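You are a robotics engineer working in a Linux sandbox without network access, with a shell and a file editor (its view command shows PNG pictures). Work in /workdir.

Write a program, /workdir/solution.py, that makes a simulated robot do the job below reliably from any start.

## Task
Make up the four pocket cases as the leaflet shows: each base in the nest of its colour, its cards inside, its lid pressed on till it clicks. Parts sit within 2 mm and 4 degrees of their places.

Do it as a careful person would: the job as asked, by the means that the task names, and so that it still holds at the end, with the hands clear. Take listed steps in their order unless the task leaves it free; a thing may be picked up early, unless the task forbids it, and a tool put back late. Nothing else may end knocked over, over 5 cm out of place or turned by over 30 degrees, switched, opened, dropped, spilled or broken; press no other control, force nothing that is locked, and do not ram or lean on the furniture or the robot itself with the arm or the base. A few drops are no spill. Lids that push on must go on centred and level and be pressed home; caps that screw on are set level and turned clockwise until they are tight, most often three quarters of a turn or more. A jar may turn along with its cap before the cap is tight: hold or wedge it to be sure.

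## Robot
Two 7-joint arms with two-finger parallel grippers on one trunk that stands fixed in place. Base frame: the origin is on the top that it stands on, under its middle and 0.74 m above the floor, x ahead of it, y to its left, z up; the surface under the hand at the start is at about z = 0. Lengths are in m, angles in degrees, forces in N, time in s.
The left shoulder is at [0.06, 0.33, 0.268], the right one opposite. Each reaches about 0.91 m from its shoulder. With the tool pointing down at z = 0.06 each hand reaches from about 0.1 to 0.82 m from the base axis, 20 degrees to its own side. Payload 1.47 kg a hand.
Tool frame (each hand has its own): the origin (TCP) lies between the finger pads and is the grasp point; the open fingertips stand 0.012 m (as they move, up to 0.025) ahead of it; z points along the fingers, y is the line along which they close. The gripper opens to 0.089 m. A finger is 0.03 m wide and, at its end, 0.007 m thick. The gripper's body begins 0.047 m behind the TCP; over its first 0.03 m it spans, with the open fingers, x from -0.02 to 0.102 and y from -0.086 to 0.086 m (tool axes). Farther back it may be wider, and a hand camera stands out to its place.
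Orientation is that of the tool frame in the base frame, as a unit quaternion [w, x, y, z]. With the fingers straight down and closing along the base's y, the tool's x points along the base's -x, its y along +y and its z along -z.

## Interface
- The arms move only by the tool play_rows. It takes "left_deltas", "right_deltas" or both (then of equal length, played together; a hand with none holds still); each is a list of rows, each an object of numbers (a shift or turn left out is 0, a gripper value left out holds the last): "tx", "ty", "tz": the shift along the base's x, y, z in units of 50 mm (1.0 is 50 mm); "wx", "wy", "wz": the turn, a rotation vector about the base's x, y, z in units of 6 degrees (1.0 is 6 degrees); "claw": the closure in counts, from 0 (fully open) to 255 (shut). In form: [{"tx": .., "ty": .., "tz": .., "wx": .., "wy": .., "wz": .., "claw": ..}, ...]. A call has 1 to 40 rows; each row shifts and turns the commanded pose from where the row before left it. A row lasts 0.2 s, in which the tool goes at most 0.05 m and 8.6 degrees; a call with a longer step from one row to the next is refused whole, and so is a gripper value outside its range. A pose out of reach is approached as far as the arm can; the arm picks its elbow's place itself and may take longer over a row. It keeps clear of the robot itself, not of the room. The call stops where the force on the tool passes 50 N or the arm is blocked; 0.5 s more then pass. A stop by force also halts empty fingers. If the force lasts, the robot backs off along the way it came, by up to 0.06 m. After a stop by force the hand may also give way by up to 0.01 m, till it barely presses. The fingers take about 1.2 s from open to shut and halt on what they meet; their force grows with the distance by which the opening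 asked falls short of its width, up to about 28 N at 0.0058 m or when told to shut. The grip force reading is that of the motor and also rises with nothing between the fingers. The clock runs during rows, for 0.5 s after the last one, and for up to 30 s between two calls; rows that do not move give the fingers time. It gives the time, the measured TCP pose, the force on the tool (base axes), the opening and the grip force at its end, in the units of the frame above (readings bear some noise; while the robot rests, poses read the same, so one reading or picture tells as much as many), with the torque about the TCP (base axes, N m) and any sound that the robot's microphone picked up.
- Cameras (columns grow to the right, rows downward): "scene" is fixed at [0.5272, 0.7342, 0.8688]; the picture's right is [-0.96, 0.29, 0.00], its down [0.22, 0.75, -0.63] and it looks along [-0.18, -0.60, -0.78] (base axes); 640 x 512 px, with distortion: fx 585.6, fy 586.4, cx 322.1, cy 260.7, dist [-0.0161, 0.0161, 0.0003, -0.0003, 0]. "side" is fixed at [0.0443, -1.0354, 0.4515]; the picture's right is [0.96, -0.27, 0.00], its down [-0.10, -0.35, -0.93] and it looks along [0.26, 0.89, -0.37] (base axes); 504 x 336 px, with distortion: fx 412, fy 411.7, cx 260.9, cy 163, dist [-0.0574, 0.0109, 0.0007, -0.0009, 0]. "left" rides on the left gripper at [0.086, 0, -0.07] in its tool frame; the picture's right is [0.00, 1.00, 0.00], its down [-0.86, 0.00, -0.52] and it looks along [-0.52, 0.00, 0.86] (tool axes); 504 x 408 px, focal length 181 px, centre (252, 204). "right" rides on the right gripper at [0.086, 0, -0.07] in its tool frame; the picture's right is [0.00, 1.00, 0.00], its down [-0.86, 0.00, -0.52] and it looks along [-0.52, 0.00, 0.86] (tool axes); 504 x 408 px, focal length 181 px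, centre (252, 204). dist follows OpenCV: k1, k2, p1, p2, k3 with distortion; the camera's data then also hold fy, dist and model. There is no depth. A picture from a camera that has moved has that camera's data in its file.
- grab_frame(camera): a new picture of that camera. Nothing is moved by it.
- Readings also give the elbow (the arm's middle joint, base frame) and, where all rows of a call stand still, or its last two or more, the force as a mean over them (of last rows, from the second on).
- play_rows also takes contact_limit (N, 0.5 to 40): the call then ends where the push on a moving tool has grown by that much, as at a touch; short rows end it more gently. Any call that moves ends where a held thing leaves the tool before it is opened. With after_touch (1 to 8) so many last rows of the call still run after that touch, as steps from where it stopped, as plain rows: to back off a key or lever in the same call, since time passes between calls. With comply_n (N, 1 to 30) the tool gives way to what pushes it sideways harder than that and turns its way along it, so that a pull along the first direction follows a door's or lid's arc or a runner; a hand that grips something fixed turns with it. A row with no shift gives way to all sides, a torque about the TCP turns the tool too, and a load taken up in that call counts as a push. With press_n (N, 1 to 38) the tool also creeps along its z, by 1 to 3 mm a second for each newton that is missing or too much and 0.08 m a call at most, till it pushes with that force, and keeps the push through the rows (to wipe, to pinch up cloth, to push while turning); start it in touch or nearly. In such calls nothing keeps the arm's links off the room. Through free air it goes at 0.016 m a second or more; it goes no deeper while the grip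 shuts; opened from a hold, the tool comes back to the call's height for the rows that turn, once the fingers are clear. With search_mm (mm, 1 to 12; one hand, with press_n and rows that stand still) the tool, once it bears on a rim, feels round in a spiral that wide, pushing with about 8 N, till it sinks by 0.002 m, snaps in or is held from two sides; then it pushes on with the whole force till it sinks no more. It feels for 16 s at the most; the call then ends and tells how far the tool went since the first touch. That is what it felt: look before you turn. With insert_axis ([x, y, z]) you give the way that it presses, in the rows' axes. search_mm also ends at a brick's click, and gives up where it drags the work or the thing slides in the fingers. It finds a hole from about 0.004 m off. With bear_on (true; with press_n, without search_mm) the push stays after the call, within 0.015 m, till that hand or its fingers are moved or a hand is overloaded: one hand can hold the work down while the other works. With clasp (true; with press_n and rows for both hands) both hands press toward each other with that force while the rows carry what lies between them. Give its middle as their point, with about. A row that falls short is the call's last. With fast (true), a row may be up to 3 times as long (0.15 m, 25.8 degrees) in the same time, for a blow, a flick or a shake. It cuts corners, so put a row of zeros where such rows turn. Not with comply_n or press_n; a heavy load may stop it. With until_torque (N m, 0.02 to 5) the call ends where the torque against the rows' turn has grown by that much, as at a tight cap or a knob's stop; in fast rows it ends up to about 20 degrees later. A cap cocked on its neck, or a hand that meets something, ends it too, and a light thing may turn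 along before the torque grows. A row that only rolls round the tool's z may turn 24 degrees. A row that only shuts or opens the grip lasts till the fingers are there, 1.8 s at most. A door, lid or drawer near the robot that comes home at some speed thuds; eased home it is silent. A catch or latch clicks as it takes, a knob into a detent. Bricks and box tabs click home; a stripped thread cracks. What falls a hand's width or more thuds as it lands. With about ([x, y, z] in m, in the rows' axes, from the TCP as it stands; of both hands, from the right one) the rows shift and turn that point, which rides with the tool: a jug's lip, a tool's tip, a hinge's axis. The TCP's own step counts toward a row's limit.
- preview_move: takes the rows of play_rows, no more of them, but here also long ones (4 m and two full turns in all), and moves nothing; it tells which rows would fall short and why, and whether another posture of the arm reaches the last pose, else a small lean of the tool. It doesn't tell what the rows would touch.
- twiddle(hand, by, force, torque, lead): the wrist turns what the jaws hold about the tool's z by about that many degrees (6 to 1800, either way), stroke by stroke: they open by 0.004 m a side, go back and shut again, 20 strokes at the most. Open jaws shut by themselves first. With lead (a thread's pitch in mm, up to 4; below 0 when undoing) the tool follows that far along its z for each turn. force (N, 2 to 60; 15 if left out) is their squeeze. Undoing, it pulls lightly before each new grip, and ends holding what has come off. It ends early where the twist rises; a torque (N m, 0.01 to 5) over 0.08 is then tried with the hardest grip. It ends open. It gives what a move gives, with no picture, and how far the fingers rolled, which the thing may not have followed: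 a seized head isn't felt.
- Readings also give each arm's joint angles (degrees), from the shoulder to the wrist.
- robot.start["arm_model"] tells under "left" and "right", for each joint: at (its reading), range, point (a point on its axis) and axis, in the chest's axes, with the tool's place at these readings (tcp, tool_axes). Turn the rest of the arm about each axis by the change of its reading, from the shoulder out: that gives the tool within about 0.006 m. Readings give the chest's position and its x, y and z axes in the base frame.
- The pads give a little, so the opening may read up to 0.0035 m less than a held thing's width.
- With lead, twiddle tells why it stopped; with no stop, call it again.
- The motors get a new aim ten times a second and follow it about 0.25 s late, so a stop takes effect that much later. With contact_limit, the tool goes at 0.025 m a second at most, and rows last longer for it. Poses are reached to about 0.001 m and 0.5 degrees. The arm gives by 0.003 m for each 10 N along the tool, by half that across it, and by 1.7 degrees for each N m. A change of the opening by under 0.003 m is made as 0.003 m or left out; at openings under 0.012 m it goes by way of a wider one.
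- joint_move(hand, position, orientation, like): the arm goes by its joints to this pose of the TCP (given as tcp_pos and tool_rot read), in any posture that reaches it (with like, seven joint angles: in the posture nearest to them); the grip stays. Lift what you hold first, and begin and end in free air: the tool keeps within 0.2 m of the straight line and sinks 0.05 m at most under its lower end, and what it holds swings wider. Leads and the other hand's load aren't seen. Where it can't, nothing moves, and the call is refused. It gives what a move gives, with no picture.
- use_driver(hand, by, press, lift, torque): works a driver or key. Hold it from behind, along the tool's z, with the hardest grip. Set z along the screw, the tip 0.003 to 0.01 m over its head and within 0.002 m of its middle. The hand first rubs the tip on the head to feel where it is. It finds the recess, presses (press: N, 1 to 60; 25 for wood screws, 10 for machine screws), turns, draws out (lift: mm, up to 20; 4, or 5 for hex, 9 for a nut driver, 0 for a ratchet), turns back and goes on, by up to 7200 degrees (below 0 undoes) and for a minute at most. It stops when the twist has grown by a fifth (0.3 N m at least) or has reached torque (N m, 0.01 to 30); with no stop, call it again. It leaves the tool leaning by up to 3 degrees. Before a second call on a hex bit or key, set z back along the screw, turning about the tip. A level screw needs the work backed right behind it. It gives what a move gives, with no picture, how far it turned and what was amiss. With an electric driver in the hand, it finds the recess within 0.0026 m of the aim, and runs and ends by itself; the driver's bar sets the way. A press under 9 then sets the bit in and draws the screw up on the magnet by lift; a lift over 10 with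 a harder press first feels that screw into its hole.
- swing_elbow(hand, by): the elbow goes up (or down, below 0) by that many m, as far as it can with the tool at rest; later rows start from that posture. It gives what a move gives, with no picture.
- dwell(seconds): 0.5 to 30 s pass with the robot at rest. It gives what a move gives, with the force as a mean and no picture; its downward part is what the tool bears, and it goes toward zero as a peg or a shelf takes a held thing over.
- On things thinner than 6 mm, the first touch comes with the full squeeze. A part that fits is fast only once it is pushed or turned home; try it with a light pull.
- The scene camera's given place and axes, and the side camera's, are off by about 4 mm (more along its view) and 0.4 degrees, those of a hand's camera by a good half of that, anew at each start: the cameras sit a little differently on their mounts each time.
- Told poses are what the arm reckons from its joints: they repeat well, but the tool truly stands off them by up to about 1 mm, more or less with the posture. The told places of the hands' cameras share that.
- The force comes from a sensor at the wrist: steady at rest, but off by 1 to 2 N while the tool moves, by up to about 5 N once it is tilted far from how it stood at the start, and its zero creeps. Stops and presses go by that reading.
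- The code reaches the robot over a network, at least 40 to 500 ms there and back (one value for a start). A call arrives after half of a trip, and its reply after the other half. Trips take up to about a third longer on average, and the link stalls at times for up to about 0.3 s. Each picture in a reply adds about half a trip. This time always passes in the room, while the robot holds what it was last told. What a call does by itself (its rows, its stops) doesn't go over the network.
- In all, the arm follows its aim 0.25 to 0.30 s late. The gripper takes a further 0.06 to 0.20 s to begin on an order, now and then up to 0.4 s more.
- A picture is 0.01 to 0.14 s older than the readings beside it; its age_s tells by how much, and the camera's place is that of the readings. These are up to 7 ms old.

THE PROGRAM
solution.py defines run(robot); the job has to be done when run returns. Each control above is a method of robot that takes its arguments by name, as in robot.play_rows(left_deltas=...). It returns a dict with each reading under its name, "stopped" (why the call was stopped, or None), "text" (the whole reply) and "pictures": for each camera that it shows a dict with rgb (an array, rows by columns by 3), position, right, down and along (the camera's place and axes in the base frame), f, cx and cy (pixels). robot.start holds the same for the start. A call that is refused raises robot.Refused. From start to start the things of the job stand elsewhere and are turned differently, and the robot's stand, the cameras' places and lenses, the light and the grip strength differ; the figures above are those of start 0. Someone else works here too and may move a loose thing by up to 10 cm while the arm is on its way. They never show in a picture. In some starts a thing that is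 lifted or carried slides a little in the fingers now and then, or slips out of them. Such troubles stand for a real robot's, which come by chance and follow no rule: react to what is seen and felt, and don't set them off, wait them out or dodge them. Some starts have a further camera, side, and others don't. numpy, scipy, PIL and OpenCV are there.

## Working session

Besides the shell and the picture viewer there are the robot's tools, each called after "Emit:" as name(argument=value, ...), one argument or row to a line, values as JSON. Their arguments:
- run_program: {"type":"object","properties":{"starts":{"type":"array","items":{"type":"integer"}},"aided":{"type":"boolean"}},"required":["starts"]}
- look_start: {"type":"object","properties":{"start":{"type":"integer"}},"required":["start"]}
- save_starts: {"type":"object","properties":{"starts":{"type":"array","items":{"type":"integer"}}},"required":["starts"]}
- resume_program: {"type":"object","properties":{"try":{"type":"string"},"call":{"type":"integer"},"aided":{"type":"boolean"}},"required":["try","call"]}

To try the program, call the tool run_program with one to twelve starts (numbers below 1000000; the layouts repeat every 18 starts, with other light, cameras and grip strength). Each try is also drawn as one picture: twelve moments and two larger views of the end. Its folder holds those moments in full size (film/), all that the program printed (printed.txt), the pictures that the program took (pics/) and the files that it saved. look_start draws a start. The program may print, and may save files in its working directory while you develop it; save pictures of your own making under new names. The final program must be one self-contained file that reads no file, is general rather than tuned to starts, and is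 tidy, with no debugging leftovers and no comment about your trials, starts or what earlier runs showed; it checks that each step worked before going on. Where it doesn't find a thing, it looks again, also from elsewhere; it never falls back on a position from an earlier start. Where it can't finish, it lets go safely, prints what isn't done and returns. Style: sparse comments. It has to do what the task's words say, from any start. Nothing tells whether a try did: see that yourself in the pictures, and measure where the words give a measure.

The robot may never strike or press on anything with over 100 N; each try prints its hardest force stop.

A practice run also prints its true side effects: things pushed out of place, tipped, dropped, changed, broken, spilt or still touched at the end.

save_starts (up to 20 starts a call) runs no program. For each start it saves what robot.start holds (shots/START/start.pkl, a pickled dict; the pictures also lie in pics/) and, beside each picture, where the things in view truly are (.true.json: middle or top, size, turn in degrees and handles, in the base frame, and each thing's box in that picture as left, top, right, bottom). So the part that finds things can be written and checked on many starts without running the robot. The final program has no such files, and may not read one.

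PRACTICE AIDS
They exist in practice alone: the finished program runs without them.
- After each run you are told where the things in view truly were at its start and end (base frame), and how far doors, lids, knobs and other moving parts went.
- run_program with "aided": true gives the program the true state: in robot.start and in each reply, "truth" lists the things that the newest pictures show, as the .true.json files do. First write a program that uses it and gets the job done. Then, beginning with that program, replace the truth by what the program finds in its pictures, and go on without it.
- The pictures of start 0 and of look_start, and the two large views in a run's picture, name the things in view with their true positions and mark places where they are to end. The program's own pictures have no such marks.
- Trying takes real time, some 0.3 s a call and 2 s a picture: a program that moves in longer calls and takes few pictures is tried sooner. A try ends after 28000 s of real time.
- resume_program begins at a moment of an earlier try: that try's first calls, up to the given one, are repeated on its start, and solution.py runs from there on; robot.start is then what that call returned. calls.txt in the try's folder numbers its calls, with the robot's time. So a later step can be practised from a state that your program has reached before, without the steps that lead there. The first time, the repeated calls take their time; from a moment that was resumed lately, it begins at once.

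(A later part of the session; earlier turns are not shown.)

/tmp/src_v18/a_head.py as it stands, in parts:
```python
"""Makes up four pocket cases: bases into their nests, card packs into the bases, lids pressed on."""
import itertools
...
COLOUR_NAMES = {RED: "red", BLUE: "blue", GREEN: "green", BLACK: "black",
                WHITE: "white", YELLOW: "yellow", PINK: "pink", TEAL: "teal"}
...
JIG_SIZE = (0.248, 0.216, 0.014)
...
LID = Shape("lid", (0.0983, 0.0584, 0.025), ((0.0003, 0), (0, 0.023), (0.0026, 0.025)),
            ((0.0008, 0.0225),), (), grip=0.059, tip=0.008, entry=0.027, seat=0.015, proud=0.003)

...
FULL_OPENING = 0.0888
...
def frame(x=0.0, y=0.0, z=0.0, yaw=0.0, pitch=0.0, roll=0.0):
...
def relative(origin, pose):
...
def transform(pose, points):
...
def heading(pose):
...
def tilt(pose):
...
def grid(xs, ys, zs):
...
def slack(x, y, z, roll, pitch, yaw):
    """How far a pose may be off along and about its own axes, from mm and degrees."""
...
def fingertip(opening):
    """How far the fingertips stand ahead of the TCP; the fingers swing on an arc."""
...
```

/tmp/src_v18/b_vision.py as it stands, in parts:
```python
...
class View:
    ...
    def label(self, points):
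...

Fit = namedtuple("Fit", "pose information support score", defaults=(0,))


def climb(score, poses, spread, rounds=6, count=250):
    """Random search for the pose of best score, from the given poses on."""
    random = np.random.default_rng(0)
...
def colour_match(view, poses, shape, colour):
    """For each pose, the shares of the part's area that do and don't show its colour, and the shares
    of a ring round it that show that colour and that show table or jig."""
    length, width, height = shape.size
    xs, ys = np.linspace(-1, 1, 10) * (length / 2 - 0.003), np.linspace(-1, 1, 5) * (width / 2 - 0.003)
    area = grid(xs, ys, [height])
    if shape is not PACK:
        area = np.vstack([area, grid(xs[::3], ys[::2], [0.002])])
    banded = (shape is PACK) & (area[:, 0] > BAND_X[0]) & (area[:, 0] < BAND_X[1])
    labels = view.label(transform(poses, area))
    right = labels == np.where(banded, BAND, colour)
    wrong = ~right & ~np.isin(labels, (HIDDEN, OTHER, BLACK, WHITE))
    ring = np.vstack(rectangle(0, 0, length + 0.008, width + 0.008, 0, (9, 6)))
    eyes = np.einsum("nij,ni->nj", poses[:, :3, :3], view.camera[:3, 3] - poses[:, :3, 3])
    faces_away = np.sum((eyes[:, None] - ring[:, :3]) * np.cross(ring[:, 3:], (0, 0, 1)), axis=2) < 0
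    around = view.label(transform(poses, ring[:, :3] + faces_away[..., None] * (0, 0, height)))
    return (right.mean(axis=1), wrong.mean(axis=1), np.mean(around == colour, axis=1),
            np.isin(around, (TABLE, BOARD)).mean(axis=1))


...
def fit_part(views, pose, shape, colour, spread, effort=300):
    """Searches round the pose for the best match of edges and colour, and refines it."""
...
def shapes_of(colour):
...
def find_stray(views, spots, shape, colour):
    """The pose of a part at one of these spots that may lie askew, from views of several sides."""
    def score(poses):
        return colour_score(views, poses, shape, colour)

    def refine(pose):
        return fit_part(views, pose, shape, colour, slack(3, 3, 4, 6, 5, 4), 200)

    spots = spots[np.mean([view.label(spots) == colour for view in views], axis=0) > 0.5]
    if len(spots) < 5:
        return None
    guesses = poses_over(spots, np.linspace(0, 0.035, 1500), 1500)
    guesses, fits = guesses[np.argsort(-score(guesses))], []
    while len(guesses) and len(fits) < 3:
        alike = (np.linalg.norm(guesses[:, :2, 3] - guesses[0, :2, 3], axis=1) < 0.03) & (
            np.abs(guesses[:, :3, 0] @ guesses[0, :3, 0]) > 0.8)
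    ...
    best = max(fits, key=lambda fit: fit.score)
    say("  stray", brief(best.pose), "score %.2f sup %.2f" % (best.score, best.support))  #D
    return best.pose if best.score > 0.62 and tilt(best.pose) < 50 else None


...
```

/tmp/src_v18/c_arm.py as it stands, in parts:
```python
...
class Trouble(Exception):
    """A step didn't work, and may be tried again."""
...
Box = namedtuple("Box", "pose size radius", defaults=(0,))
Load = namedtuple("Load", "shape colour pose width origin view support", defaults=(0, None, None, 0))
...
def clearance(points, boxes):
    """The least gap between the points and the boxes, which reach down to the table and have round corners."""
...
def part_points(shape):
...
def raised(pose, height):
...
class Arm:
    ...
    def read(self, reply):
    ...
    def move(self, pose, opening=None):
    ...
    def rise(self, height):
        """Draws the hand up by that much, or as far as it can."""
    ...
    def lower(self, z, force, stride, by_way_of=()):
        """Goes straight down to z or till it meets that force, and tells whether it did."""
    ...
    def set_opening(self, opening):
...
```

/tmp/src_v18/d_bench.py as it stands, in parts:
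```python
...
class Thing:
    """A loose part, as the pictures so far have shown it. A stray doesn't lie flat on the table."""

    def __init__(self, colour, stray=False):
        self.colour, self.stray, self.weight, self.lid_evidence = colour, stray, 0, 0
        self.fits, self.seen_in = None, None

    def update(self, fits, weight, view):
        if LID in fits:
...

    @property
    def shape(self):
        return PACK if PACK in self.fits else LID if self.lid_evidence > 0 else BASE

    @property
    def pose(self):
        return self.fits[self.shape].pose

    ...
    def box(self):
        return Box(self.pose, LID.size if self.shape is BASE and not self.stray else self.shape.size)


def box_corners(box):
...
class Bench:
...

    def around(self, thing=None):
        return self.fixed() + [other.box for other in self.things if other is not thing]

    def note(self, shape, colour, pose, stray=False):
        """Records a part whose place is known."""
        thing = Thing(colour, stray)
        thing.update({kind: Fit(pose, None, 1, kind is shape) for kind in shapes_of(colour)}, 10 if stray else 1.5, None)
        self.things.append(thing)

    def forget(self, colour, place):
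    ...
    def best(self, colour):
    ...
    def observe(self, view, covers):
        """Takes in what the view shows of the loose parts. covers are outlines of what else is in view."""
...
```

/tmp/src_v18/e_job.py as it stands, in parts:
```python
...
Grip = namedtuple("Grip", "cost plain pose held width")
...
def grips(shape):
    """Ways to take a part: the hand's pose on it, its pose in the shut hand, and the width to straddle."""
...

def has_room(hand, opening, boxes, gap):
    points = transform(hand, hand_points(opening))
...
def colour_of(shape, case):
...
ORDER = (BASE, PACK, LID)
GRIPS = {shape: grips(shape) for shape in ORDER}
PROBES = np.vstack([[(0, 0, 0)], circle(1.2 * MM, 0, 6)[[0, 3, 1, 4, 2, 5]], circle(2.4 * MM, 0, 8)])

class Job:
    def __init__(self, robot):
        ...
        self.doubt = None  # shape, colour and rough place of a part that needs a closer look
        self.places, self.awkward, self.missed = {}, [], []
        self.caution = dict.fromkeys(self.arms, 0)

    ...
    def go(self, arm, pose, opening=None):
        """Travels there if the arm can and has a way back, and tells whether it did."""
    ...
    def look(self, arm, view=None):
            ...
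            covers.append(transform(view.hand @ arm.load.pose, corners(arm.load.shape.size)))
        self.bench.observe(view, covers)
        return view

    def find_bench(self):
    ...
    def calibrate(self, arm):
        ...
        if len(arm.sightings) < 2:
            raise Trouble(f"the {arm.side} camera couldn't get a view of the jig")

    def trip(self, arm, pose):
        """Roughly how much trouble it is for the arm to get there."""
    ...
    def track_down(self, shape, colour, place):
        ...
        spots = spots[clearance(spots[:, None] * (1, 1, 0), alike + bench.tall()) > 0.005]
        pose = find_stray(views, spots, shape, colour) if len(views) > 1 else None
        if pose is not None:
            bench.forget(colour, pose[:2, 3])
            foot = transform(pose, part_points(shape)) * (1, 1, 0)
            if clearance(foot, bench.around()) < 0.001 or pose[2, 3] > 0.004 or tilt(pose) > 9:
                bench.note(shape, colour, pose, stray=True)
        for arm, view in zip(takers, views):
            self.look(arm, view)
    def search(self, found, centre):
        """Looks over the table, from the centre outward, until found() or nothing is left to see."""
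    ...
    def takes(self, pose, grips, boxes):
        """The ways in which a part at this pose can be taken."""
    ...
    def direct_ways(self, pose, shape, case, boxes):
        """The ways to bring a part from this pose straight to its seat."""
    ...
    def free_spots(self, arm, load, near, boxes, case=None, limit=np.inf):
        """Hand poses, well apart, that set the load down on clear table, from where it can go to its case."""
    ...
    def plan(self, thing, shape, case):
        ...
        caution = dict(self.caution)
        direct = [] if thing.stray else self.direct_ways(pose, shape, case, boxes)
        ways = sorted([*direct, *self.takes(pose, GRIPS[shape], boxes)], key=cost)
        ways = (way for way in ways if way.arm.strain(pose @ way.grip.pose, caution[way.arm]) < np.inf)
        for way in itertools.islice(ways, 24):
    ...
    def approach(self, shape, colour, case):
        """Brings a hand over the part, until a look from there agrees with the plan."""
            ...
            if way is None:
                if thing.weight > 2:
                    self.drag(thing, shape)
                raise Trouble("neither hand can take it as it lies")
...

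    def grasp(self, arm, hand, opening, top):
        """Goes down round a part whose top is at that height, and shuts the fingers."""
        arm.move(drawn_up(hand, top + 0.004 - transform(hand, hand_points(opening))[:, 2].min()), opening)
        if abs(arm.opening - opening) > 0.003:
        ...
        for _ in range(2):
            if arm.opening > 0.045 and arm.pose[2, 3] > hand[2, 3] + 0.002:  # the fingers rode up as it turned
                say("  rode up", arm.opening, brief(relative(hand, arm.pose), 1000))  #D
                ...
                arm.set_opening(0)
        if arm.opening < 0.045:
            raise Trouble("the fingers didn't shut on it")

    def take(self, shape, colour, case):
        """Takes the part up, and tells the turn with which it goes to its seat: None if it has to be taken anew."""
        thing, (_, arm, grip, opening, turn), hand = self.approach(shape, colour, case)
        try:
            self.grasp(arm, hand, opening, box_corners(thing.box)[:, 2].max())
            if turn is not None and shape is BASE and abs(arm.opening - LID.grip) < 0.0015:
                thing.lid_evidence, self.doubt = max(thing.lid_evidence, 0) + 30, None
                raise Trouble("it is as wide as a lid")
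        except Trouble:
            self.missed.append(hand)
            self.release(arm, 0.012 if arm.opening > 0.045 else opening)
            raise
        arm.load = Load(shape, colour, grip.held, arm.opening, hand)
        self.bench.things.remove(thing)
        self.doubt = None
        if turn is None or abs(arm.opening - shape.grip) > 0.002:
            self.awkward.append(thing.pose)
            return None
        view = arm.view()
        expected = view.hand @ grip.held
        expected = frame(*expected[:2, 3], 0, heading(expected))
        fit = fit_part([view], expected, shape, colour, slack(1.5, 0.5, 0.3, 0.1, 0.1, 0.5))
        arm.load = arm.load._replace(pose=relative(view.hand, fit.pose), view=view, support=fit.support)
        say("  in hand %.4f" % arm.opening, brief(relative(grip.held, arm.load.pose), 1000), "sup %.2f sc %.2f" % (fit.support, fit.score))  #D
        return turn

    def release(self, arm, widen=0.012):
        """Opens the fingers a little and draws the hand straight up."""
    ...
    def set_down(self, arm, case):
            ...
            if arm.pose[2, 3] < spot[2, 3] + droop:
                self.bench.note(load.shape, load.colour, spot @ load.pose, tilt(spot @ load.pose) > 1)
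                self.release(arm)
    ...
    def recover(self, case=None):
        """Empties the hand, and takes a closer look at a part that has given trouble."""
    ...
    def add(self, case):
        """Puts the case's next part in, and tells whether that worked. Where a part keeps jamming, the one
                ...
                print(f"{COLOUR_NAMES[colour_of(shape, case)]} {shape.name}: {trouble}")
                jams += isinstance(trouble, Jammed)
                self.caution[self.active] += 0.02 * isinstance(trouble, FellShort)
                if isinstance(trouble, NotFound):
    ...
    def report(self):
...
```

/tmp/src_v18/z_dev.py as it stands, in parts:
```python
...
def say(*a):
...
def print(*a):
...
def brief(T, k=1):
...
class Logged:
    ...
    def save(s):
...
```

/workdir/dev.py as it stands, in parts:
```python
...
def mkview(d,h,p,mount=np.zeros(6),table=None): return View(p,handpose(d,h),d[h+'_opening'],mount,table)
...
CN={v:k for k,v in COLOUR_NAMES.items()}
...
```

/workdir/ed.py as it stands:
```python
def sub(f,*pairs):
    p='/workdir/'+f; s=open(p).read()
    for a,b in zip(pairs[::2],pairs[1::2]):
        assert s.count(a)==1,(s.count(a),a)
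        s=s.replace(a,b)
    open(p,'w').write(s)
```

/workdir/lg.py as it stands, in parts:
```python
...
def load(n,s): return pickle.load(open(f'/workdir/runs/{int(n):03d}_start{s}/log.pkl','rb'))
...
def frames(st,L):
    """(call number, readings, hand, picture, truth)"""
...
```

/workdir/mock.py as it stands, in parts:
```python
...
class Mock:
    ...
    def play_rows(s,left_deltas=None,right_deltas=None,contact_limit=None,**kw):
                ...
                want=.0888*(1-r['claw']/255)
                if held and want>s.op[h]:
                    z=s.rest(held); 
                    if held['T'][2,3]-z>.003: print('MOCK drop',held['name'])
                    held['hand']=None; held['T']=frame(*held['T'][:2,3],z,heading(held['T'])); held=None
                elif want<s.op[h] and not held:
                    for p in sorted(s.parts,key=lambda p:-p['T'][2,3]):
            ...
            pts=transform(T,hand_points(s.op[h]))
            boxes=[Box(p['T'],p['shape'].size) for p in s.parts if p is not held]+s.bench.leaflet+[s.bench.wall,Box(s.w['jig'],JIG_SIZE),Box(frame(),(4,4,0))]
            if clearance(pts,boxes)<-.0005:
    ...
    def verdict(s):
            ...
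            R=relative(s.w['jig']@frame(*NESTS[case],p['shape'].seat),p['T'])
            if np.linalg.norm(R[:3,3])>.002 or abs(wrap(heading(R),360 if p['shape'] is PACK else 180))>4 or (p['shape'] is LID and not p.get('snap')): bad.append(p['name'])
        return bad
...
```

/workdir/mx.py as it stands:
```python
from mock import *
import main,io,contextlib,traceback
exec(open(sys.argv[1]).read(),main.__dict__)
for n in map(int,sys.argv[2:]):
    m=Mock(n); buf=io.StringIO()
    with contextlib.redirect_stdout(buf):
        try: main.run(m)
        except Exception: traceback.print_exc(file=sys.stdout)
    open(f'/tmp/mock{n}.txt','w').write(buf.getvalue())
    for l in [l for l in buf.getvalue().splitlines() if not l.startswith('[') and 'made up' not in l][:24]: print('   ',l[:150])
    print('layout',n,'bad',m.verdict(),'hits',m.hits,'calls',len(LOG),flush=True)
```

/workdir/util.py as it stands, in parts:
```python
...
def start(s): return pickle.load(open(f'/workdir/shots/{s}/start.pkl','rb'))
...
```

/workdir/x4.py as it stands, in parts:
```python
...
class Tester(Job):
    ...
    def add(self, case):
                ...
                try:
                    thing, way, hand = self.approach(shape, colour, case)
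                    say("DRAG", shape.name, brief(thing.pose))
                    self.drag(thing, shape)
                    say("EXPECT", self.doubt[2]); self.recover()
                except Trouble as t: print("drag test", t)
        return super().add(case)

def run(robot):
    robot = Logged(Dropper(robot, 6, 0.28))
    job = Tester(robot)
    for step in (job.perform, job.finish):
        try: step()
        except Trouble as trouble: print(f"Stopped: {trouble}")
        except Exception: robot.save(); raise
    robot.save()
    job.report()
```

```bash
cd /workdir; cat > /tmp/dn.py <<'EOF'
import glob,re,collections
D=collections.defaultdict(list)
for f in sorted(glob.glob('/workdir/runs/01[3-9]*/say.txt')):
    cur=None
    for l in open(f):
        m=re.search(r'== (base|card pack|lid) ',l)
        if m: cur=m.group(1)
        m=re.search(r'down \[.*\] \((\S+) (\S+) (\S+) \|',l)
        if m: D[cur].append(float(m.group(3)))
for k,v in D.items():
    c=collections.Counter(round(x) for x in v); print(k,sorted(c.items()))
EOF
python3 /tmp/dn.py; python3 - <<'EOF'
import pickle
d=pickle.load(open('/workdir/shots/0/start.pkl','rb'))
for j in d['arm_model']['right']['joints'] if 'joints' in d['arm_model']['right'] else [d['arm_model']['right']]: print(j if not isinstance(j,dict) else {k:v for k,v in j.items() if k in('at','range','axis')})
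EOF
cat lg.py rp.py fs2.py | head -90
```

```text
base [(-3, 1), (-2, 1), (-1, 69), (0, 90), (2, 8), (3, 34), (4, 42), (5, 9), (6, 7), (7, 1), (8, 3), (19, 15)]
card pack [(0, 152), (1, 1), (2, 4), (3, 6), (5, 2), (6, 11), (7, 5), (8, 2), (9, 1), (10, 2), (11, 3), (12, 103), (14, 15), (15, 10), (16, 5)]
lid [(-1, 2), (0, 22), (1, 113), (2, 2), (4, 4), (5, 1), (8, 7), (10, 4), (11, 21), (12, 2), (13, 21), (14, 7), (15, 9), (16, 7), (17, 3), (18, 2), (19, 7), (20, 14), (21, 95), (22, 75)]
{'at': [-56.66, -12.73, 40.39, 113.78, 8.64, 76.23, 161.12], 'range': [[-175.0, 175.0], [-116.0, 118.0], [-175.0, 175.0], [-3.0, 181.0], [-175.0, 175.0], [-95.0, 178.0], [-175.0, 175.0]], 'axis': [[0.0, 0.0, 1.0], [0.8354, 0.5497, 0.0], [-0.1211, 0.1841, 0.9754], [0.2889, 0.9467, -0.1428], [0.9179, -0.3162, -0.2397], [0.3265, 0.9452, 0.0032], [-0.0006, 0.0036, -1.0]]}
from dev import *
def load(n,s): return pickle.load(open(f'/workdir/runs/{int(n):03d}_start{s}/log.pkl','rb'))
def side(k): return k.get('camera') or k.get('hand') or ('left' if 'left_deltas' in k else 'right')
class _R: 
    def __init__(s,st): s.start=st
def frames(st,L):
    """(call number, readings, hand, picture, truth)"""
    last=st; out=[]
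    for i,(n,k,o) in enumerate(L,1):
        if isinstance(o,str): continue
        if n=='grab_frame': out.append((i,last,k['camera'],o['pictures'][k['camera']],{t['name']:t for t in o.get('truth',[])}))
        elif 'left_tcp_pos' in o and n!='preview_move': last=o
    return out
def heldname(d,h,th):
    if not .045<d[h+'_opening']<.0615: return None
    c=[(np.linalg.norm(np.subtract(t['centre'],d[h+'_tcp_pos'])),n) for n,t in th.items()]
    return min(c)[1] if c and min(c)[0]<.05 else None
def slim(n,s): return pickle.load(open(f'/workdir/runs/{int(n):03d}_start{s}/slim.pkl','rb'))
def starts(n): return sorted(int(f.split('start')[-1]) for f in glob.glob(f'/workdir/runs/{int(n):03d}_start*'))
def rowposes(T,rows):
    P=[]
    for row in rows:
        T=T.copy(); T[:3,3]+=np.array([row.get(x,0) for x in('tx','ty','tz')])*.05
        T[:3,:3]=Rotation.from_rotvec(np.array([row.get(x,0) for x in('wx','wy','wz')])*6,degrees=True).as_matrix()@T[:3,:3]; P.append(T)
    return np.array(P)
def stance(h,T):
    wr=T[:2,3]+WRIST*T[:2,2]-SHOULDERS[h]; b=np.degrees(np.arctan2(wr[1],wr[0])); return np.array([b,np.linalg.norm(wr),T[2,3],(heading(T)-b)%360,np.degrees(np.arcsin(-T[2,0]))])
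"""Replays a logged try up to a call, and gives the job as it stood then."""
from lg import *
import io,contextlib
class Stop(Exception): pass
class Refused(Exception): pass
class Replay:
    Refused=Refused
    def __init__(s,st,L,n): s.start=st; s.L=L; s.i=0; s.n=n
    def __getattr__(s,name):
        def call(**k):
            if s.i>=s.n: raise Stop
            nm,kk,o=s.L[s.i]; s.i+=1
            assert nm==name,(s.i,nm,name)
            if isinstance(o,str): raise Refused(o)
            return o
        return call
def replay(n,s,upto):
    st,L=load(n,s); job=Job(Logged(Replay(st,L,upto)))
    with contextlib.redirect_stdout(io.StringIO()):
        try: job.perform()
        except Stop: pass
    return job,L
from lg import *
import re
n=sys.argv[1]
for s in map(int,sys.argv[2:]):
    st,L=load(n,s); last=st; shown=0
    for i,(nm,k,o) in enumerate(L,1):
        if isinstance(o,str): print(s,i,nm,'REFUSED',o[:150]); continue
        if nm=='play_rows':
            h=side(k); rows=k[h+'_deltas']; T0=handpose(last,h); T1=handpose(o,h); G=rowposes(T0,rows)[-1]; m=to_vector(relative(G,T1))
            if ('contact_limit' not in k and (np.linalg.norm(m[:3])>.004 or np.linalg.norm(m[3:])>2*DEG or o.get('stopped'))) and 'left the tool' not in str(o.get('stopped')) and shown<7:
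                shown+=1
                print(s,i,h,len(rows),'from',stance(h,T0).round(2),'to',stance(h,G).round(2),'miss',(np.linalg.norm(m[:3])*1000).round(1),(np.linalg.norm(m[3:])/DEG).round(1),'j',np.round(o[h+'_joint angles']).astype(int),str(o.get('stopped'))[:60],'|',re.sub(r'\s+',' ',o['text'].split('time_s')[0])[:170])
        if 'left_tcp_pos' in o and nm!='preview_move': last=o
```

```bash
cd /workdir; cat > /tmp/e4.py <<'EOF'
import sys; sys.path.insert(0,'/workdir')
from ed import sub
sub('src/a_head.py','seat=0.015, proud=0.003)','''seat=0.015, proud=0.006)
SIDEWAYS = {shape: shape._replace(size=(length, height, width), profile=((0, 0), (0, width)), near_edges=(),
                                  far_edges=(), grip=height, tip=width - 0.014)
            for shape in (BASE, PACK, LID) for length, width, height in [shape.size]}
FLAT, UPSIDE_DOWN, ASKEW, ON_SIDE = range(4)''')
sub('src/b_vision.py',
'''    banded = (shape is PACK) &''','''    banded = (shape.name == PACK.name) &''',
'''    """The pose of a part at one of these spots that may lie askew, from views of several sides."""''',
'''    """The best fit of a part at one of these spots that may lie askew, from views of several sides."""''',
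'''    if len(spots) < 5:
        return None
''','''    if len(spots) < 5:
        return Fit(None, None, 0)
''',
'''    say("  stray", brief(best.pose), "score %.2f sup %.2f" % (best.score, best.support))  #D
    return best.pose if best.score > 0.62 and tilt(best.pose) < 50 else None
''','''    say("  stray" if shape in ORDER else "  side", brief(best.pose), "score %.2f sup %.2f" % (best.score, best.support))  #D
    return best if tilt(best.pose) < 47 else Fit(None, None, 0)
''')
sub('src/d_bench.py',
'''    """A loose part, as the pictures so far have shown it. A stray doesn't lie flat on the table."""

    def __init__(self, colour, stray=False):
        self.colour, self.stray, self.weight, self.lid_evidence = colour, stray, 0, 0
''','''    """A loose part, as the pictures so far have shown it."""

    def __init__(self, colour, lie=FLAT):
        self.colour, self.lie, self.weight, self.lid_evidence = colour, lie, 0, 0
''',
'''    @property
    def shape(self):''','''    @property
    def stray(self):
        return self.lie in (ASKEW, ON_SIDE)

    @property
    def shape(self):''',
'''        return Box(self.pose, LID.size if self.shape is BASE and not self.stray else self.shape.size)
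''','''        shape = LID if self.shape is BASE and not self.stray else self.shape
        return Box(self.pose, (SIDEWAYS[shape] if self.lie == ON_SIDE else shape).size)
''',
'''    def note(self, shape, colour, pose, stray=False):
        """Records a part whose place is known."""
        thing = Thing(colour, stray)
        thing.update({kind: Fit(pose, None, 1, kind is shape) for kind in shapes_of(colour)}, 10 if stray else 1.5, None)
''','''    def note(self, shape, colour, pose, lie):
        """Records a part whose place is known."""
        thing, fits = Thing(colour, lie), {kind: Fit(pose, None, 1, kind is shape) for kind in shapes_of(colour)}
        thing.update(fits, 10 if thing.stray else 1.5, None)
''',
'''    def around(self, thing=None):''','''    def on_jig(self, pose, shape):
        """Whether a part at that pose reaches over the jig's edge."""
        return clearance(transform(pose, part_points(shape)), [Box(self.jig, JIG_SIZE)]) < -0.004

    def around(self, thing=None):''')
sub('src/e_job.py',
'''def has_room(hand''','''def righting_grips(shape, lie):
    """Grips for a part that lies the wrong way. Their held pose is where it comes to lie when it has been
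    stood on an edge, leaning past its balance, and let go."""
    length, width, height = shape.size
    found = []
    if lie == ON_SIDE:
        for grip, side in itertools.product(grips(SIDEWAYS[shape]), (-1, 1)):
            fall = frame(0, side * height / 2, roll=side * 40) @ frame(0, side * width / 2)
            found += [grip._replace(held=grip.held @ fall)] * grip.plain
    else:
        for flip in (0, 180):
            pose = frame(yaw=flip) @ frame(length / 2 - 0.014, 0, 0.0165, pitch=55) @ frame(z=fingertip(width))
            fall = frame(yaw=flip) @ frame(-length / 2, 0, height, pitch=120) @ frame(-length / 2, yaw=180 + flip)
            found.append(Grip(-10, False, pose, relative(pose, fall), width))
    return found


def has_room(hand''',
'''PROBES = ''','''RIGHTING_GRIPS = {(shape, lie): righting_grips(shape, lie) for shape in ORDER for lie in (ON_SIDE, UPSIDE_DOWN)}
PROBES = ''',
'''        self.places, self.awkward, self.missed = {}, [], []
''','''        self.places, self.awkward, self.missed, self.troubled = {}, [], [], set()
''',
'''        self.bench.observe(view, covers)
        return view
''','''        if view.camera[2, 2] < -0.5:
            self.bench.observe(view, covers)
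        return view
''',
'''            raise Trouble(f"the {arm.side} camera couldn't get a view of the jig")
''','''            raise Trouble(f"the {arm.side} camera couldn't get a view of the jig")
        self.bench.jig = arm.jig
''',
'''        pose = find_stray(views, spots, shape, colour) if len(views) > 1 else None
        if pose is not None:
            bench.forget(colour, pose[:2, 3])
            foot = transform(pose, part_points(shape)) * (1, 1, 0)
            if clearance(foot, bench.around()) < 0.001 or pose[2, 3] > 0.004 or tilt(pose) > 9:
                bench.note(shape, colour, pose, stray=True)
''','''        fits = {ASKEW: find_stray(views, spots, shape, colour), ON_SIDE: find_stray(views, spots, SIDEWAYS[shape], colour)}
        lie, (pose, _, _, score) = max(fits.items(), key=lambda entry: entry[1].score)
        if score > 0.62:
            bench.forget(colour, pose[:2, 3])
            foot = transform(pose, part_points(shape)) * (1, 1, 0)
            if lie == ON_SIDE or clearance(foot, bench.around()) < 0.001 or pose[2, 3] > 0.004 or tilt(pose) > 9:
                bench.note(shape, colour, pose, lie)
''',
'''        direct = [] if thing.stray else self.direct_ways(pose, shape, case, boxes)
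        ways = sorted([*direct, *self.takes(pose, GRIPS[shape], boxes)], key=cost)
''','''        grips = RIGHTING_GRIPS.get((shape, thing.lie), []) + GRIPS[shape] * (thing.lie != ON_SIDE)
        ways = list(self.takes(pose, grips, boxes))
        if thing.lie == FLAT and not self.bench.on_jig(pose, shape):
            ways += self.direct_ways(pose, shape, case, boxes)
        ways.sort(key=cost)
''',
'''                if thing.weight > 2:
                    self.drag''','''                if thing.weight > 2 and thing.lie in (FLAT, ASKEW):
                    self.drag''',
'''    def grasp(self, arm, hand, opening, top):
        """Goes down round a part whose top is at that height, and shuts the fingers."""
''','''    def is_upside_down(self, arm, thing, shape):
        """Feels for the part's middle with the shut fingers: a base is hollow there, and a lid is not."""
        start = arm.aim
        arm.set_opening(0)
        arm.move(frame(*thing.pose[:2, 3], 0.032 + fingertip(0), heading(start)))
        arm.lower(0.009 + fingertip(0), 3, 0.003)
        height = arm.pose[2, 3] - fingertip(0)
        say("  felt %.4f" % height)  #D
        arm.rise(0.032 - height)
        arm.move(start)
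        return 0.013 < height < 0.021 if shape is BASE else height < 0.013

    def grasp(self, arm, hand, opening, top, least):
        """Goes down round a part whose top is at that height, and shuts the fingers on at least that width."""
''',
'''            if arm.opening > 0.045 and arm.pose''','''            if arm.opening > least and arm.pose''',
'''        if arm.opening < 0.045:
            raise''','''        if arm.opening < least:
            raise''',
'''        thing, (_, arm, grip, opening, turn), hand = self.approach(shape, colour, case)
        try:
            self.grasp(arm, hand, opening, box_corners(thing.box)[:, 2].max())
            if turn is not None and shape is BASE and abs(arm.opening - LID.grip) < 0.0015:
                thing.lid_evidence, self.doubt = max(thing.lid_evidence, 0) + 30, None
                raise Trouble("it is as wide as a lid")
        except Trouble:
            self.missed.append(hand)
            self.release(arm, 0.012 if arm.opening > 0.045 else opening)
            raise
        arm.load = Load(shape, colour, grip.held, arm.opening, hand)
        self.bench.things.remove(thing)
        self.doubt = None
        if turn is None or abs(arm.opening - shape.grip) > 0.002:
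            self.awkward.append(thing.pose)
            return None
        view = arm.view()
        expected = view.hand @ grip.held
        expected = frame(*expected[:2, 3], 0, heading(expected))
        fit = fit_part([view], expected, shape, colour, slack(1.5, 0.5, 0.3, 0.1, 0.1, 0.5))
        arm.load = arm.load._replace(pose=relative(view.hand, fit.pose), view=view, support=fit.support)
        say("  in hand %.4f" % arm.opening, brief(relative(grip.held, arm.load.pose), 1000), "sup %.2f sc %.2f" % (fit.support, fit.score))  #D
        return turn
''','''        thing, way, hand = self.approach(shape, colour, case)
        if (way.turn is not None and shape is not PACK and (shape, colour) in self.troubled
                and self.is_upside_down(way.arm, thing, shape)):
            thing.lie = UPSIDE_DOWN
            thing, way, hand = self.approach(shape, colour, case)
        _, arm, grip, opening, turn = way
        least = min(grip.width, shape.grip) - 0.01
        try:
            self.grasp(arm, hand, opening, box_corners(thing.box)[:, 2].max(), least)
            load = Load(shape, colour, grip.held, arm.opening, hand)
            if turn is not None and abs(arm.opening - shape.grip) < 0.002:
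                load = self.measure(arm, load)
            elif turn is not None and shape is BASE and arm.opening > shape.grip and thing.lid_evidence < 30:
                thing.lid_evidence, self.doubt = max(thing.lid_evidence, 0) + 30, None
                raise Trouble("it is as wide as a lid")
            else:
                self.awkward.append(thing.pose)
                turn = None
        except Trouble:
            self.missed.append(hand)
            self.release(arm, 0.012 if arm.opening > least else opening)
            raise
        arm.load, self.doubt = load, None
        self.bench.things.remove(thing)
        return turn

    def measure(self, arm, load):
        """The load with its pose in the fingers as a picture shows it, while it still stands on the table."""
        view = arm.view()
        expected = view.hand @ load.pose
        expected = frame(*expected[:2, 3], 0, heading(expected))
        fit = fit_part([view], expected, load.shape, load.colour, slack(1.5, 0.5, 0.3, 0.1, 0.1, 0.5))
        say("  in hand %.4f" % arm.opening, brief(relative(view.hand @ load.pose, fit.pose), 1000), "sup %.2f sc %.2f" % (fit.support, fit.score))  #D
        if fit.score < 0.25:
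            raise Trouble("it isn't where it was seen")
        return load._replace(pose=relative(view.hand, fit.pose), view=view, support=fit.support)
''',
'''spot @ load.pose, tilt(spot @ load.pose) > 1)''','''spot @ load.pose, ASKEW if tilt(spot @ load.pose) > 1 else FLAT)''',
'''                jams += isinstance(trouble, Jammed)
''','''                self.troubled.add((shape, colour_of(shape, case)))
                jams += isinstance(trouble, Jammed)
''')
sub('src/b_vision.py','''    if len(spots) < 5:
        return Fit''','''    if len(views) < 2 or len(spots) < 5:
        return Fit''',
'''    spots = spots[np.mean([view.label(spots) == colour for view in views], axis=0) > 0.5]
''','''    spots = spots[sum((view.label(spots) == colour for view in views), np.zeros(len(spots))) > len(views) / 2]
''')
EOF
python3 /tmp/e4.py; python3 build.py
cat > /tmp/sd.py <<'EOF'
# on-side versus askew fits for every recorded track_down of aided runs
import sys; sys.path.insert(0,'/workdir')
from lg import *
import re,io,contextlib
def job(n,s):
    st,L=load(n,s); F=frames(st,L); txt=open(f'/workdir/runs/{n:03d}_start{s}/say.txt').read().splitlines()
    mounts={}; cur=None; tab={}
    for h in ('left','right'): tab[h]=mkview(st,h,st['pictures'][h]).table
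    for i,l in enumerate(txt):
        m=re.search(r'calib (\w+) .*\[(.*)\]',l)
        if m: mounts[m.group(1)]=np.array(m.group(2).split(),float)*slack(1,1,1,1,1,1)
        m=re.search(r'== (base|card pack|lid) (\w+)',l)
        if m: prev=cur; cur=({'base':BASE,'card pack':PACK,'lid':LID}[m.group(1)],CN[m.group(2)])
        m=re.match(r'\[(\d+) \d+\]   stray \((\S+) (\S+)',l)
        if m:
            k=int(m.group(1)); fr=[f for f in F if f[0]<=k][-3:]; shape,colour=cur[0],colour_of(*cur)
            views=[mkview(d,h,p,mounts[h],tab[h]) for _,d,h,p,_ in fr]
            name=COLOUR_NAMES[colour]+(' card pack' if shape is PACK else ' pocket case '+shape.name)
            t=next((f[4][name] for f in fr if name in f[4]),None)
            if t is None: continue
            spots=grid(*(np.arange(-0.08,0.081,0.01)+round(c,2) for c in t['centre'][:2]),[0.025])
            with contextlib.redirect_stdout(io.StringIO()):
                t0=time.time(); a=find_stray(views,spots,shape,colour); b=find_stray(views,spots,SIDEWAYS[shape],colour)
            flag='' if (b.score>a.score)==(60<t['tilt']<120) and max(a.score,b.score)>.62 else '  <<<<'
            print(n,s,k,name.replace('pocket case ',''),t['centre'],t['yaw'],t['tilt'],'askew %.2f side %.2f'%(a.score,b.score),brief(b.pose) if b.score>.55 else '',flag,flush=True)
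for a in sys.argv[1:]: job(*map(int,a.split(':')))
EOF
python3 -c "import dev"; (OMP_NUM_THREADS=1 python3 /tmp/sd.py 19:10 19:3 19:16 19:12 > /tmp/s1.txt 2>&1 & OMP_NUM_THREADS=1 python3 /tmp/sd.py 18:4 19:4 19:9 18:5 > /tmp/s2.txt 2>&1; wait); cat /tmp/s1.txt /tmp/s2.txt
```

```text
19 10 49 green base [0.29, -0.098, 0.023] -86.0 0 askew 0.99 side 0.91 (0.2912 -0.0894 -0.0199 | 0.2 5.3 30.2) 
19 10 81 green base [0.216, -0.085, 0.02] -80.0 12 askew 0.93 side 0.71 (0.2397 -0.0676 -0.0043 | -157.3 24.2 -12.0) 
19 10 289 green lid [0.262, 0.027, 0.013] 93.0 180 askew 0.99 side 0.72 (0.2605 0.0428 -0.0343 | -176.6 -0.0 2.1) 
19 10 341 green lid [0.306, 0.015, 0.03] 97.0 90 askew 0.49 side 0.81 (0.3044 0.0153 -0.0011 | 6.0 2.5 -0.3) 
19 10 368 green lid [0.306, 0.015, 0.03] 97.0 90 askew 0.43 side 0.77 (0.3065 0.0176 0.0004 | -174.0 2.9 -1.9) 
19 10 444 green lid [0.303, 0.059, 0.03] 95.0 90 askew 0.44 side 0.65 (0.3032 0.0590 -0.0006 | 4.4 -1.1 -0.3) 
19 10 477 green lid [0.216, 0.182, 0.03] 110.0 90 askew 0.00 side 0.80 (0.2157 0.1810 -0.0011 | 19.5 1.9 -1.6) 
19 10 514 green lid [0.286, -0.001, 0.013] -88.0 0 askew 0.86 side 0.00  
19 10 556 pink card pack [0.293, -0.098, 0.026] -90.0 0 askew 0.77 side 0.78 (0.2955 -0.0981 -0.0081 | 2.2 -3.4 17.0)   <<<<
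19 10 575 pink card pack [0.205, -0.081, 0.024] -88.0 18 askew 1.03 side 0.87 (0.2178 -0.0932 -0.0120 | 2.0 -17.8 1.4) 
19 10 594 pink card pack [0.207, -0.079, 0.025] -90.0 19 askew 1.00 side 0.83 (0.2196 -0.0916 -0.0117 | 0.5 -18.4 0.6) 
19 3 68 black base [0.373, 0.025, 0.017] -90.0 19 askew 0.85 side 0.66 (0.3523 0.0349 -0.0032 | 152.7 -30.8 11.3) 
19 3 100 black base [0.39, 0.009, 0.013] -88.0 5 askew 0.87 side 0.63 (0.3790 0.0195 -0.0203 | 168.2 -17.9 -19.0) 
19 3 228 white card pack [0.437, 0.306, 0.011] -64.0 0 askew 1.01 side 0.85 (0.4375 0.3076 -0.0237 | 26.0 0.6 -17.1) 
19 3 249 white card pack [0.439, 0.301, 0.011] -65.0 0 askew 0.98 side 0.73 (0.4242 0.3035 -0.0105 | 38.9 17.1 13.9) 
19 3 364 red lid [0.405, 0.166, 0.038] 74.0 23 askew 0.86 side 0.74 (0.4034 0.1681 0.0036 | 177.9 -10.3 8.8) 
19 3 398 red lid [0.417, 0.199, 0.033] 90.0 11 askew 0.68 side 0.65 (0.4144 0.2116 -0.0000 | 180.0 5.4 -0.8) 
19 16 82 blue base [0.37, 0.11, 0.03] 83.0 9 askew 0.92 side 0.73 (0.3659 0.1240 -0.0238 | -7.0 5.5 -5.7) 
19 16 136 green base [0.322, 0.208, 0.027] -61.0 10 askew 0.89 side 0.75 (0.3346 0.2120 -0.0144 | -147.5 11.7 -13.4) 
19 16 156 green base [0.328, 0.298, 0.013] -85.0 8 askew 0.86 side 0.00  
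19 16 238 pink card pack [0.298, 0.193, 0.038] -93.0 0 askew 0.77 side 0.64 (0.2979 0.1964 0.0020 | -3.2 -0.5 -13.0) 
19 16 291 yellow card pack [0.415, 0.098, 0.032] -91.0 8 askew 0.95 side 0.73 (0.4103 0.1035 -0.0056 | -0.6 8.8 -10.3) 
19 16 410 black lid [0.349, 0.016, 0.02] -94.0 14 askew 0.71 side 0.55  
19 12 53 black base [0.29, 0.096, 0.023] -93.0 0 askew 0.85 side 0.62 (0.2973 0.0969 -0.0188 | 176.4 4.3 -22.9) 
19 12 196 white card pack [0.416, 0.202, 0.026] -89.0 0 askew 0.88 side 0.74 (0.4171 0.2000 -0.0107 | 0.5 -0.7 14.6) 
19 12 328 red lid [0.417, 0.202, 0.028] -90.0 0 askew 0.89 side 0.73 (0.4209 0.1998 -0.0099 | 178.6 -1.2 16.6) 
Traceback (most recent call last):
  File "/tmp/sd.py", line 26, in <module>
    for a in sys.argv[1:]: job(*map(int,a.split(':')))
                           ~~~^^^^^^^^^^^^^^^^^^^^^^^^
  File "/tmp/sd.py", line 16, in job
    k=int(m.group(1)); fr=[f for f in F if f[0]<=k][-3:]; shape,colour=cur[0],colour_of(*cur)
                                                                       ~~~^^^
TypeError: 'NoneType' object is not subscriptable
```

```bash
cd /workdir; cat > /tmp/e5.py <<'EOF'
import sys; sys.path.insert(0,'/workdir')
from ed import sub
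sub('src/b_vision.py','''    return best if tilt(best.pose) < 47 else Fit(None, None, 0)
''','''    return best if best.score > 0.62 and best.pose[2, 3] > -0.006 and tilt(best.pose) < 50 else NO_FIT
''','''        return Fit(None, None, 0)
''','''        return NO_FIT
''','''defaults=(0,))


def climb''','''defaults=(0,))
NO_FIT = Fit(None, None, 0)


def climb''')
sub('src/e_job.py','''        fits = {ASKEW: find_stray(views, spots, shape, colour), ON_SIDE: find_stray(views, spots, SIDEWAYS[shape], colour)}
        lie, (pose, _, _, score) = max(fits.items(), key=lambda entry: entry[1].score)
        if score > 0.62:
''','''        upright, sideways = (find_stray(views, spots, model, colour) for model in (shape, SIDEWAYS[shape]))
        lie, pose = (ON_SIDE, sideways.pose) if sideways.score > upright.score + 0.1 else (ASKEW, upright.pose)
        if pose is not None:
''')
EOF
python3 /tmp/e5.py; python3 build.py
cat > x5.py <<'EOF'
class Tester(Job):
    done = False
    def flip(self, shape, colour, case):
        thing, way, hand = self.approach(shape, colour, case)
        thing.lie = UPSIDE_DOWN
        say("FLIP", shape.name, COLOUR_NAMES[colour])
        self.take(shape, colour, case)
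        say("FLIP grip", brief(self.active.load.pose, 1000))
        self.recover(case)
        self.troubled.add((shape, colour))
        self.approach(shape, colour, case); self.doubt = None
    def tumble(self, shape, colour, case, roll):
        self.take(shape, colour, case)
        arm = self.active; load = arm.load
        fake = load._replace(pose=load.pose @ frame(roll=-roll) @ frame(z=-0.055))
        for spot in itertools.islice(self.free_spots(arm, fake, arm.pose @ load.pose, self.bench.around()), 8):
            if self.go(arm, raised(spot, 0.03)):
                arm.move(spot); place = (spot @ load.pose)[:2, 3]
                say("TUMBLE", shape.name, COLOUR_NAMES[colour], brief(spot))
                arm.load = None; arm.set_opening(FULL_OPENING); arm.move(raised(arm.aim @ frame(z=0.06), 0.01))
                self.doubt, self.places[shape, colour] = (shape, colour, place), place
                self.troubled.add((shape, colour)); self.recover(case)
                return
    def add(self, case):
        stage = len(self.bench.cases[case])
        self.seen = getattr(self, "seen", set())
        if (case, stage) not in self.seen and stage < 3:
            self.seen.add((case, stage))
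            n = sum(s == stage for _, s in self.seen); shape = ORDER[stage]; colour = colour_of(shape, case)
            try:
                if n == 2: self.flip(shape, colour, case)
                if n == 3: self.tumble(shape, colour, case, 68)
            except Trouble as t: print("test", t)
        return super().add(case)

def run(robot):
    robot = Logged(robot)
    job = Tester(robot)
    for step in (job.perform, job.finish):
        try: step()
        except Trouble as trouble: print(f"Stopped: {trouble}")
        except Exception: robot.save(); raise
    robot.save()
    job.report()
EOF
python3 -c "import dev"; (OMP_NUM_THREADS=1 python3 mx.py x5.py 0 > /tmp/m1.txt 2>&1 &  OMP_NUM_THREADS=1 python3 mx.py x5.py 5 > /tmp/m2.txt 2>&1; wait); cat /tmp/m1.txt /tmp/m2.txt | grep -v "MOCK drop"; grep -A7 "FLIP \|TUMBLE" /tmp/mock0.txt | cut -c1-170 | head -90
```

```text
Still running in the background as job /tmp/bash_jobs.1000/efac48e16e6f (pid 7368).
```

```bash
cd /workdir; cat /tmp/m1.txt /tmp/m2.txt; ps aux | grep mx.py | head; which py-spy
```

```text
agent     7500  0.0  0.0   4320  2620 ?        S    23:07   0:00 grep mx.py
which: no py-spy in (/usr/local/sbin:/usr/local/bin:/usr/sbin:/usr/bin:/sbin:/bin)
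```

```bash
cd /workdir; kill -INT 7378 7379; sleep 3; cat /tmp/m1.txt /tmp/m2.txt | grep -A1 "File" | grep -v "^--" | tail -60 | cut -c1-150
```

```text
  File "/workdir/mx.py", line 7, in <module>
    try: main.run(m)
  File "<string>", line 40, in run
  File "/workdir/main.py", line 1638, in perform
    failures[case] += not self.add(case)
  File "<string>", line 34, in add
  File "/workdir/main.py", line 1587, in add
    self.recover(case)
  File "/workdir/main.py", line 1574, in recover
    self.track_down(*self.doubt)
  File "/workdir/main.py", line 1180, in track_down
    upright, sideways = (find_stray(views, spots, model, colour) for model in (shape, SIDEWAYS[shape]))
  File "/workdir/main.py", line 1180, in <genexpr>
    upright, sideways = (find_stray(views, spots, model, colour) for model in (shape, SIDEWAYS[shape]))
  File "/workdir/main.py", line 472, in find_stray
    fits.append(refine(max(fits, key=lambda fit: fit.score).pose @ frame(0, y * MM, 0, 0, pitch, roll)))
  File "/workdir/main.py", line 459, in refine
    return fit_part(views, pose, shape, colour, slack(3, 3, 4, 6, 5, 4), 200)
  File "/workdir/main.py", line 407, in fit_part
    best = climb(score, pose @ from_vector(changes), 0.3 * spread, 5, effort)
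  File "/workdir/main.py", line 282, in climb
    best = poses[np.argsort(-score(poses))[:12]]
  File "/workdir/main.py", line 401, in score
    strength = np.mean([view.edge_strength(transform(poses, edges[:, :3]), across).mean(axis=1)
  File "/workdir/main.py", line 253, in edge_strength
    slope = np.sqrt(np.abs(np.sum(gradients * np.c_[nx * nx, 2 * nx * ny, ny * ny], axis=-1)))
    def _sum_dispatcher(a, axis=None, dtype=None, out=None, keepdims=None,
```

```bash
cd /workdir; cat > /tmp/e6.py <<'EOF'
import sys; sys.path.insert(0,'/workdir')
from ed import sub
sub('mock.py','''                if held and want>s.op[h]:
''','''                if held and want>s.op[h]:
                    if tilt(held['T'])>100:
                        held['down']=not held.get('down'); X=held['T'][:3,0]*np.sign(held['T'][2,0]); B=held['T'][:3,3]-X*.049+held['T'][:3,2]*held['shape'].size[2]; d=X[:2]/np.linalg.norm(X[:2])
                        print('MOCK flip',held['name'],'edge z %.4f'%B[2],'tilt %.0f'%tilt(held['T'])); held['T']=frame(*(B[:2]+d*.049),0,heading(held['T'])+180)
''','''            boxes=[Box(p['T'],p['shape'].size) for''','''            boxes=[Box(p['T'],p['shape'].size if s.op[h]>.005 or p['shape'] is PACK or (p['shape'] is LID)!=bool(p.get('down')) else (.098,.058,.004)) for''',
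'''            if np.linalg.norm(R[:3,3])>.002''','''            if p.get('down') or np.linalg.norm(R[:3,3])>.002''')
EOF
python3 /tmp/e6.py; (OMP_NUM_THREADS=1 timeout -s INT 400 python3 mx.py x5.py 0 > /tmp/m1.txt 2>&1 &  OMP_NUM_THREADS=1 timeout -s INT 400 python3 mx.py x5.py 5 > /tmp/m2.txt 2>&1; wait); cat /tmp/m1.txt /tmp/m2.txt | grep -v "MOCK drop" | tail -50 | cut -c1-150
```

```text
    MOCK flip blue pocket case lid edge z -0.0080 tilt 120
    MOCK flip blue pocket case lid edge z -0.0079 tilt 120
layout 0 bad [] hits 0 calls 413
    MOCK flip red pocket case base edge z -0.0079 tilt 120
    MOCK flip red pocket case base edge z -0.0079 tilt 120
    MOCK hand hits right (0.2013 0.1200 0.0701 | -0.0 -65.0 0.0) [15]
    MOCK hand hits right (0.2013 0.1200 0.0701 | -0.0 -65.0 0.0) [15]
    MOCK flip teal card pack edge z -0.0114 tilt 120
    MOCK hand hits right (0.2013 0.1200 0.0701 | -0.0 -65.0 0.0) [16]
    MOCK flip black pocket case lid edge z -0.0079 tilt 120
    MOCK flip black pocket case lid edge z -0.0080 tilt 120
layout 5 bad ['teal card pack'] hits 3 calls 425
```

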